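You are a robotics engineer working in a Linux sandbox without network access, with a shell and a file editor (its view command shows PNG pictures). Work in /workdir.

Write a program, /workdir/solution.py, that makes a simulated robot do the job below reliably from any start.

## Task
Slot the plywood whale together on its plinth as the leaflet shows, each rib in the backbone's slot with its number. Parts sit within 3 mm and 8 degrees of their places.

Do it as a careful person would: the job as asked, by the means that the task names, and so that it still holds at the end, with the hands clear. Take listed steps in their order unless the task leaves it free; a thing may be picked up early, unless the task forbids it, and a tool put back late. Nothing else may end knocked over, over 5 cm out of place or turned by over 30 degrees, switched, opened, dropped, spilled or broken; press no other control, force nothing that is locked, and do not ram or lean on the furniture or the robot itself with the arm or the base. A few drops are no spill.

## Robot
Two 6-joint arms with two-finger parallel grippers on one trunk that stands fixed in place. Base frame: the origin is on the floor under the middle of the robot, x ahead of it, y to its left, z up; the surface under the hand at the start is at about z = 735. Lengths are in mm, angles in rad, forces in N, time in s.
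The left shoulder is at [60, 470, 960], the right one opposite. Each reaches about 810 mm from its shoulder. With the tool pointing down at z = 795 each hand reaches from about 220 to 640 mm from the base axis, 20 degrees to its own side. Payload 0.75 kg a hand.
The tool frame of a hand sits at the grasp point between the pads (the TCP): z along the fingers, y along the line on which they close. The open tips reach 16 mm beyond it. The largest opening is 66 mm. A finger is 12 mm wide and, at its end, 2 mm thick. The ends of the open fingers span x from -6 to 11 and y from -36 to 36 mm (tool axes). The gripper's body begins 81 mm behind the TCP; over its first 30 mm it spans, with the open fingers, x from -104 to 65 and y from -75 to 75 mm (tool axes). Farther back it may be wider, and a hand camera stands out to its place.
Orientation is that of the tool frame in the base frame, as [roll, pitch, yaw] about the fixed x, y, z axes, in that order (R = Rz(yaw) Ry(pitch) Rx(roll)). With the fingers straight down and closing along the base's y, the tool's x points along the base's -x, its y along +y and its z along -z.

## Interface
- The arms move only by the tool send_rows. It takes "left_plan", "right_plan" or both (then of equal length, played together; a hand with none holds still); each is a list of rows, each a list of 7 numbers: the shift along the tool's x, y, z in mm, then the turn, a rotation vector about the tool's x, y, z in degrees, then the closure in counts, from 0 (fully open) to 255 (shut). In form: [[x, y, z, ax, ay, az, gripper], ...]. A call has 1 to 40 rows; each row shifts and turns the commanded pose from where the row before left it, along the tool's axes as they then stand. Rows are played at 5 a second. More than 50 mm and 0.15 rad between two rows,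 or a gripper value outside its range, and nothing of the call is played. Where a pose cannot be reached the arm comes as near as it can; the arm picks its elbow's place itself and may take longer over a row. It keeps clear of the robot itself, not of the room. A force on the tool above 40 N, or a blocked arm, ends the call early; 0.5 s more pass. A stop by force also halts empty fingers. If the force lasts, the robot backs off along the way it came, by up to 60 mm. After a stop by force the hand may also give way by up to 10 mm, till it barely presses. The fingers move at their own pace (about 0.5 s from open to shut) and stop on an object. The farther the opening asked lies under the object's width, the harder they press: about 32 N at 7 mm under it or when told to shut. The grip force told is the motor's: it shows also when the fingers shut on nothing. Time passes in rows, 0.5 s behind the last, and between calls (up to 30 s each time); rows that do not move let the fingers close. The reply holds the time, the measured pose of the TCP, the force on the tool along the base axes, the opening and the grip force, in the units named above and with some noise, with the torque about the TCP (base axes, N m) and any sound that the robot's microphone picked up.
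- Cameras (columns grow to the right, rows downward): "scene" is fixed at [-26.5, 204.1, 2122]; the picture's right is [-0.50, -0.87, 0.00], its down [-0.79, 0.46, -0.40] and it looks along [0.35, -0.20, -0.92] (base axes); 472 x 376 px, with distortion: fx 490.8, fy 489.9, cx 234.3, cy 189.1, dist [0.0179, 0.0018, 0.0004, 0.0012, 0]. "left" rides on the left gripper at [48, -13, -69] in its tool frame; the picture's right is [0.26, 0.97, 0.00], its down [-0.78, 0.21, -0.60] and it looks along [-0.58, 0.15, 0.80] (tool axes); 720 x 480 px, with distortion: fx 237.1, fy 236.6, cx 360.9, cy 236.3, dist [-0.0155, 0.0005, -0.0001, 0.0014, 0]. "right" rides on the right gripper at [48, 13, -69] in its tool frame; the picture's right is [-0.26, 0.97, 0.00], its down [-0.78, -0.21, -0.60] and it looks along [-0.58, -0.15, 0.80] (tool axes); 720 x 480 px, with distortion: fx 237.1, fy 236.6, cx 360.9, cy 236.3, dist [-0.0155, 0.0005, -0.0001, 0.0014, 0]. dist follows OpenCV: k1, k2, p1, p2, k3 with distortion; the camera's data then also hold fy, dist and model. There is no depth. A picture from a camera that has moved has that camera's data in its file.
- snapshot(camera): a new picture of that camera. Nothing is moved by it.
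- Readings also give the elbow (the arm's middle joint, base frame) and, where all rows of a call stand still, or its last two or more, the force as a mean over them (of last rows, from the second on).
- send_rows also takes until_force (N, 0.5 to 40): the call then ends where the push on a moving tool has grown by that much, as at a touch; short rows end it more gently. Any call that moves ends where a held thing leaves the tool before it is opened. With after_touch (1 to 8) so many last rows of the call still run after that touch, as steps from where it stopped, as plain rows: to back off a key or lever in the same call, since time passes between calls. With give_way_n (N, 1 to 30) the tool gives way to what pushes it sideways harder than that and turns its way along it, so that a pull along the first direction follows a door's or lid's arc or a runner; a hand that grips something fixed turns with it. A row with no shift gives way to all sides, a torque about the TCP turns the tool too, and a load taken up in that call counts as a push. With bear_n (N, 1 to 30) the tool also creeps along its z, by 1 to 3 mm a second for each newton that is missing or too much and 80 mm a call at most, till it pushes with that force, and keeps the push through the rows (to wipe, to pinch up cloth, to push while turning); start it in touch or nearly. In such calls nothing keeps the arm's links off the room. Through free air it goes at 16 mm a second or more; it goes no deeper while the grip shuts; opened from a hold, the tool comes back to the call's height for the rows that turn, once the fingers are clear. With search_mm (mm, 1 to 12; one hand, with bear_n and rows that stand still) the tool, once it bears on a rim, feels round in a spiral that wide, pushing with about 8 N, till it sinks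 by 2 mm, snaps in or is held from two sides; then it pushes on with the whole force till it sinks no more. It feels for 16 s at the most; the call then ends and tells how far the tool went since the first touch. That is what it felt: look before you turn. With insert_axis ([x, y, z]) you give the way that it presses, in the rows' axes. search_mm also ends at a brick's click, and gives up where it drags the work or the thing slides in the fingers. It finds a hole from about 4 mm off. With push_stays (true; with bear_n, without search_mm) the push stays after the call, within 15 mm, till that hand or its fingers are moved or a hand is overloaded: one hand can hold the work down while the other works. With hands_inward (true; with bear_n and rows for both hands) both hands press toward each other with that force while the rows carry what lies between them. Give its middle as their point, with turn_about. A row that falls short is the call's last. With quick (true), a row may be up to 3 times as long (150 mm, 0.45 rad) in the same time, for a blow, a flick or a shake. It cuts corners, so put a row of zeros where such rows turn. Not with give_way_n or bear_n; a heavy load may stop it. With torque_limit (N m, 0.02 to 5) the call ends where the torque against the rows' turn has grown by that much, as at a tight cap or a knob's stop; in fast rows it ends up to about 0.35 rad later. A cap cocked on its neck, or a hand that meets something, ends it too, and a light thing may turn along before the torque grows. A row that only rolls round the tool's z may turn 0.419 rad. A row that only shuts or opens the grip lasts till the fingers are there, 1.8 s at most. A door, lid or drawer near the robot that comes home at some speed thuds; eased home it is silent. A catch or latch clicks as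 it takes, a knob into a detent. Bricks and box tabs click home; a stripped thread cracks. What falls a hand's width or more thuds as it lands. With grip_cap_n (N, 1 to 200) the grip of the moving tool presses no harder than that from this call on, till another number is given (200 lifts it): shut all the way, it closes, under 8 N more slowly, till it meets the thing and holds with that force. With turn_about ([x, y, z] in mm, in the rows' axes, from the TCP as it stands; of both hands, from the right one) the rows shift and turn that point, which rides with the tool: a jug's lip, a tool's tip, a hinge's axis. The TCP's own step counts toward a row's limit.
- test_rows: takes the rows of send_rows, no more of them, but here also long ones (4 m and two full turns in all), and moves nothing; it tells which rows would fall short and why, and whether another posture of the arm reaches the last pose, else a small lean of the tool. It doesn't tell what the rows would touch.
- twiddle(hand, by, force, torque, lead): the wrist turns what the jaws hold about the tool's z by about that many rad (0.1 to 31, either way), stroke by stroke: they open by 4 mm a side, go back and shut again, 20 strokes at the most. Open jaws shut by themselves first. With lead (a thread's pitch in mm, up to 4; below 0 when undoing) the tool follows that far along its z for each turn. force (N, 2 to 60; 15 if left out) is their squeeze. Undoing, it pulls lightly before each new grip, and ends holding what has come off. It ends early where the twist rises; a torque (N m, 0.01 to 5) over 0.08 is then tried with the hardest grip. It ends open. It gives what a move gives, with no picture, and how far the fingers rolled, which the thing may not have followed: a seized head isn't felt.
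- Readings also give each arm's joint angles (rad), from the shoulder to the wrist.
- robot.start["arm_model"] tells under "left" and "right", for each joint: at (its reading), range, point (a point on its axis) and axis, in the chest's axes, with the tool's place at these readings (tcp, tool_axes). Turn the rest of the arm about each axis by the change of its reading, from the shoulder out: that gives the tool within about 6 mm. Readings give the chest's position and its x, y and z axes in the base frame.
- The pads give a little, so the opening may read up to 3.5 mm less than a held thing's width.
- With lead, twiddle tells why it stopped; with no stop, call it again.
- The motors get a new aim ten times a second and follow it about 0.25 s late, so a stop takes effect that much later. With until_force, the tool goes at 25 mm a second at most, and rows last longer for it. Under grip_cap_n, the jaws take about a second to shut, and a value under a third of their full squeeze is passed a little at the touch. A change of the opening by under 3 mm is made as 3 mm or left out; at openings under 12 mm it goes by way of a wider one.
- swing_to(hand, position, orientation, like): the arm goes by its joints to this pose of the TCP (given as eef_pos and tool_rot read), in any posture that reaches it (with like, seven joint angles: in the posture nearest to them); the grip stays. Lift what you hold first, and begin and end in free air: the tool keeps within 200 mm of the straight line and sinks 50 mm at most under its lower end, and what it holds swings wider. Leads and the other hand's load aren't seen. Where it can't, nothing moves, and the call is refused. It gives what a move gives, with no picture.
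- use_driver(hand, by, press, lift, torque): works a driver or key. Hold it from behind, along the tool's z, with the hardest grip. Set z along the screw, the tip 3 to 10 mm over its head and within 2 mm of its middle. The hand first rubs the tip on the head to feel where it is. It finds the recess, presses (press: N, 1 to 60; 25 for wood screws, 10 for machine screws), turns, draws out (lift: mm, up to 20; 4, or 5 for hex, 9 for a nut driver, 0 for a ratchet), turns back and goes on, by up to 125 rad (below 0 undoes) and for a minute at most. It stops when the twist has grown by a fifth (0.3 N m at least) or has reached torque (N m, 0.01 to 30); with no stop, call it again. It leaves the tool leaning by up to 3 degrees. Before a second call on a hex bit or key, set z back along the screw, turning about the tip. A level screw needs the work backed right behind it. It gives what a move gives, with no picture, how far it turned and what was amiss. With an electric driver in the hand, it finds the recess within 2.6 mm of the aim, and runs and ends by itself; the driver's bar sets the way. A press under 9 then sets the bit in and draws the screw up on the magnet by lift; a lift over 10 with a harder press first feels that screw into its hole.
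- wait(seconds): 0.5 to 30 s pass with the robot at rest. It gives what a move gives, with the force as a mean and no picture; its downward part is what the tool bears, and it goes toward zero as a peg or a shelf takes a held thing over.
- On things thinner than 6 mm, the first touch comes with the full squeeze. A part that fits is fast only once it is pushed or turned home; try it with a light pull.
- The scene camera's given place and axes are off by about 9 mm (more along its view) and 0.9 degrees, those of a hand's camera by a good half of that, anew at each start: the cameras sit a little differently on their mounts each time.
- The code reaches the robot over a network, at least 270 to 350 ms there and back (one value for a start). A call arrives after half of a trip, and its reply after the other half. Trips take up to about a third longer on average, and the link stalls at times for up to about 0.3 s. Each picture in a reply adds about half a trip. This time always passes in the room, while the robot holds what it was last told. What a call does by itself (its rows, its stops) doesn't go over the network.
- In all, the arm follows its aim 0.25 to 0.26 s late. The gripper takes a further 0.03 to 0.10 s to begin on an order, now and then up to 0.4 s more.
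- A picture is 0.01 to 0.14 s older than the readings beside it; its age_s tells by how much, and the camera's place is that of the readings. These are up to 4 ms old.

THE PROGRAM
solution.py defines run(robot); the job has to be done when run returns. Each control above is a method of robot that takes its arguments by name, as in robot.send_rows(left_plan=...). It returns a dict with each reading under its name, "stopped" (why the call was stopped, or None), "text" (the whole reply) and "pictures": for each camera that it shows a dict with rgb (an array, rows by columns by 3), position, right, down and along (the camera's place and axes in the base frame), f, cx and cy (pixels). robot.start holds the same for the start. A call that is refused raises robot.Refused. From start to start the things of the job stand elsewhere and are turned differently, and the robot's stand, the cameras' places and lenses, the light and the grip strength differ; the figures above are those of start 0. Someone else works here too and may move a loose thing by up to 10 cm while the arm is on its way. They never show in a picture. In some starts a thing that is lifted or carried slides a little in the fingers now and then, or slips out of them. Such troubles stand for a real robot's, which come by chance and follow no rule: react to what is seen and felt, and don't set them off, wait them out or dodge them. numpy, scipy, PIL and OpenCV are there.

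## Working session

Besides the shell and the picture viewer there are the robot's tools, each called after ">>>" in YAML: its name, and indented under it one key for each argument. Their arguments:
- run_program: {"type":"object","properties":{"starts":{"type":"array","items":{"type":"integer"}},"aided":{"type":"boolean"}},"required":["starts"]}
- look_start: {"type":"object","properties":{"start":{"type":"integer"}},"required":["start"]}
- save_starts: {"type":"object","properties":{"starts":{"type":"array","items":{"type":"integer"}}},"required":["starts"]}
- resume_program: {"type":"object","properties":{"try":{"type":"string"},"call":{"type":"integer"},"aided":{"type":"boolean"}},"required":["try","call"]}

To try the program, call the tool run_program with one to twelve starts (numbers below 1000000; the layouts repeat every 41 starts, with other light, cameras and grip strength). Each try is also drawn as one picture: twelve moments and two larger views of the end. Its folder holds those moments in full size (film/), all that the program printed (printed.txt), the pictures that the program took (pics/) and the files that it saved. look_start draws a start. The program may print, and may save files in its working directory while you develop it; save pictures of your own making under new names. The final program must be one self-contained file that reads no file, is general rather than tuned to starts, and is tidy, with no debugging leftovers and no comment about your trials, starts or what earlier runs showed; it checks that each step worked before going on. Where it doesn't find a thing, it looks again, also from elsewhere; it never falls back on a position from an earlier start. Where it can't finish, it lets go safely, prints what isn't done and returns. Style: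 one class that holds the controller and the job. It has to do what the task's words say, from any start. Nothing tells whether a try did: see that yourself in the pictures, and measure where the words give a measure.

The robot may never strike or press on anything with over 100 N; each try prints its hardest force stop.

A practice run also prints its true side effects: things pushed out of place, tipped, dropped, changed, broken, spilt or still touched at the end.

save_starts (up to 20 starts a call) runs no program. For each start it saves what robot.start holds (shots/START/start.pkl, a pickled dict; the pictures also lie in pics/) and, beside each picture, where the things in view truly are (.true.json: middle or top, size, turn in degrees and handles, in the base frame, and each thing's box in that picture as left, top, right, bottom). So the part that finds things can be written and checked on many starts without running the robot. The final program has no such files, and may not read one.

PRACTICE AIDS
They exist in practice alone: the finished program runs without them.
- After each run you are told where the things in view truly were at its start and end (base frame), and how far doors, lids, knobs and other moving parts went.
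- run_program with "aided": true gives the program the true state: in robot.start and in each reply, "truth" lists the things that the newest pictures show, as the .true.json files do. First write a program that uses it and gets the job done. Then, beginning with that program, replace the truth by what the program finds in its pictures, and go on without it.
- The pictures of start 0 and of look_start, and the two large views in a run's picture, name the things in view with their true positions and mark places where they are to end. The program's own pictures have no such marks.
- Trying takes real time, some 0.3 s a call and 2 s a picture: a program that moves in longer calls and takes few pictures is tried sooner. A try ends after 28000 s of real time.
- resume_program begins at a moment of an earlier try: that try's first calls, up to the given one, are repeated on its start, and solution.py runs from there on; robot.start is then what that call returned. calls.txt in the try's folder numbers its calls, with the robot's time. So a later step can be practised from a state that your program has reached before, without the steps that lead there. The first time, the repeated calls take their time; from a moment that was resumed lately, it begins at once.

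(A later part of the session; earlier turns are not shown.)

View /workdir/v/w.png

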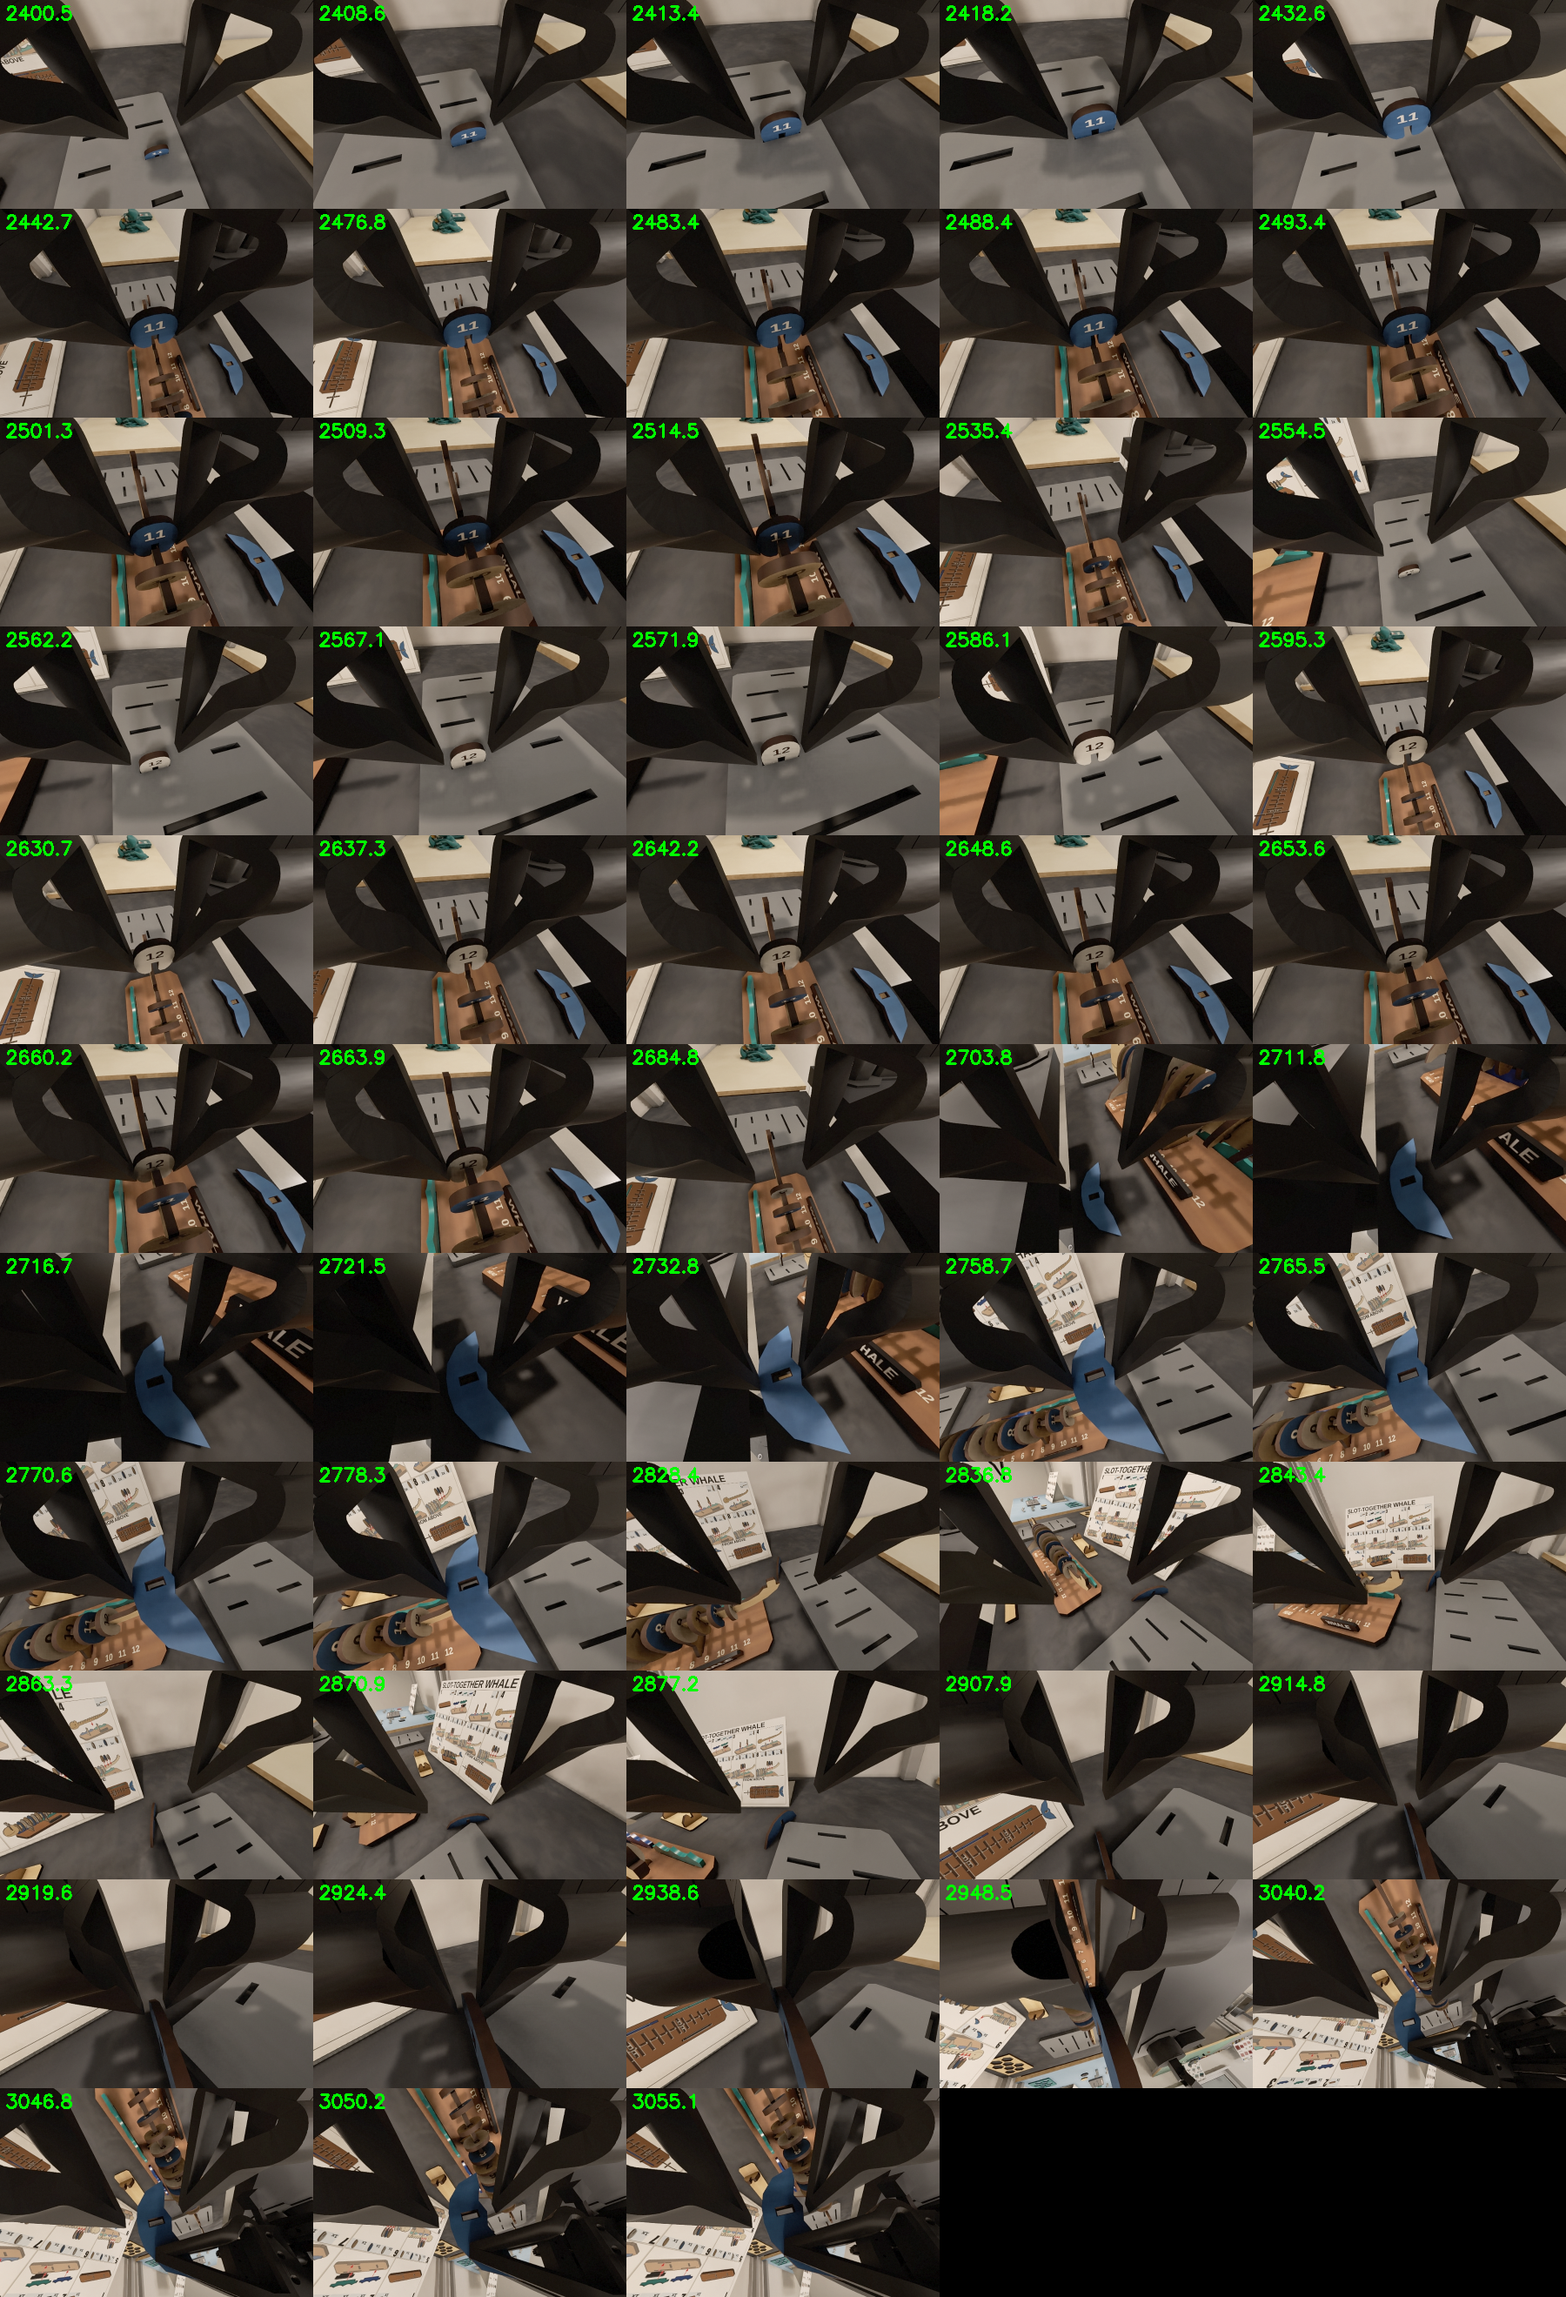

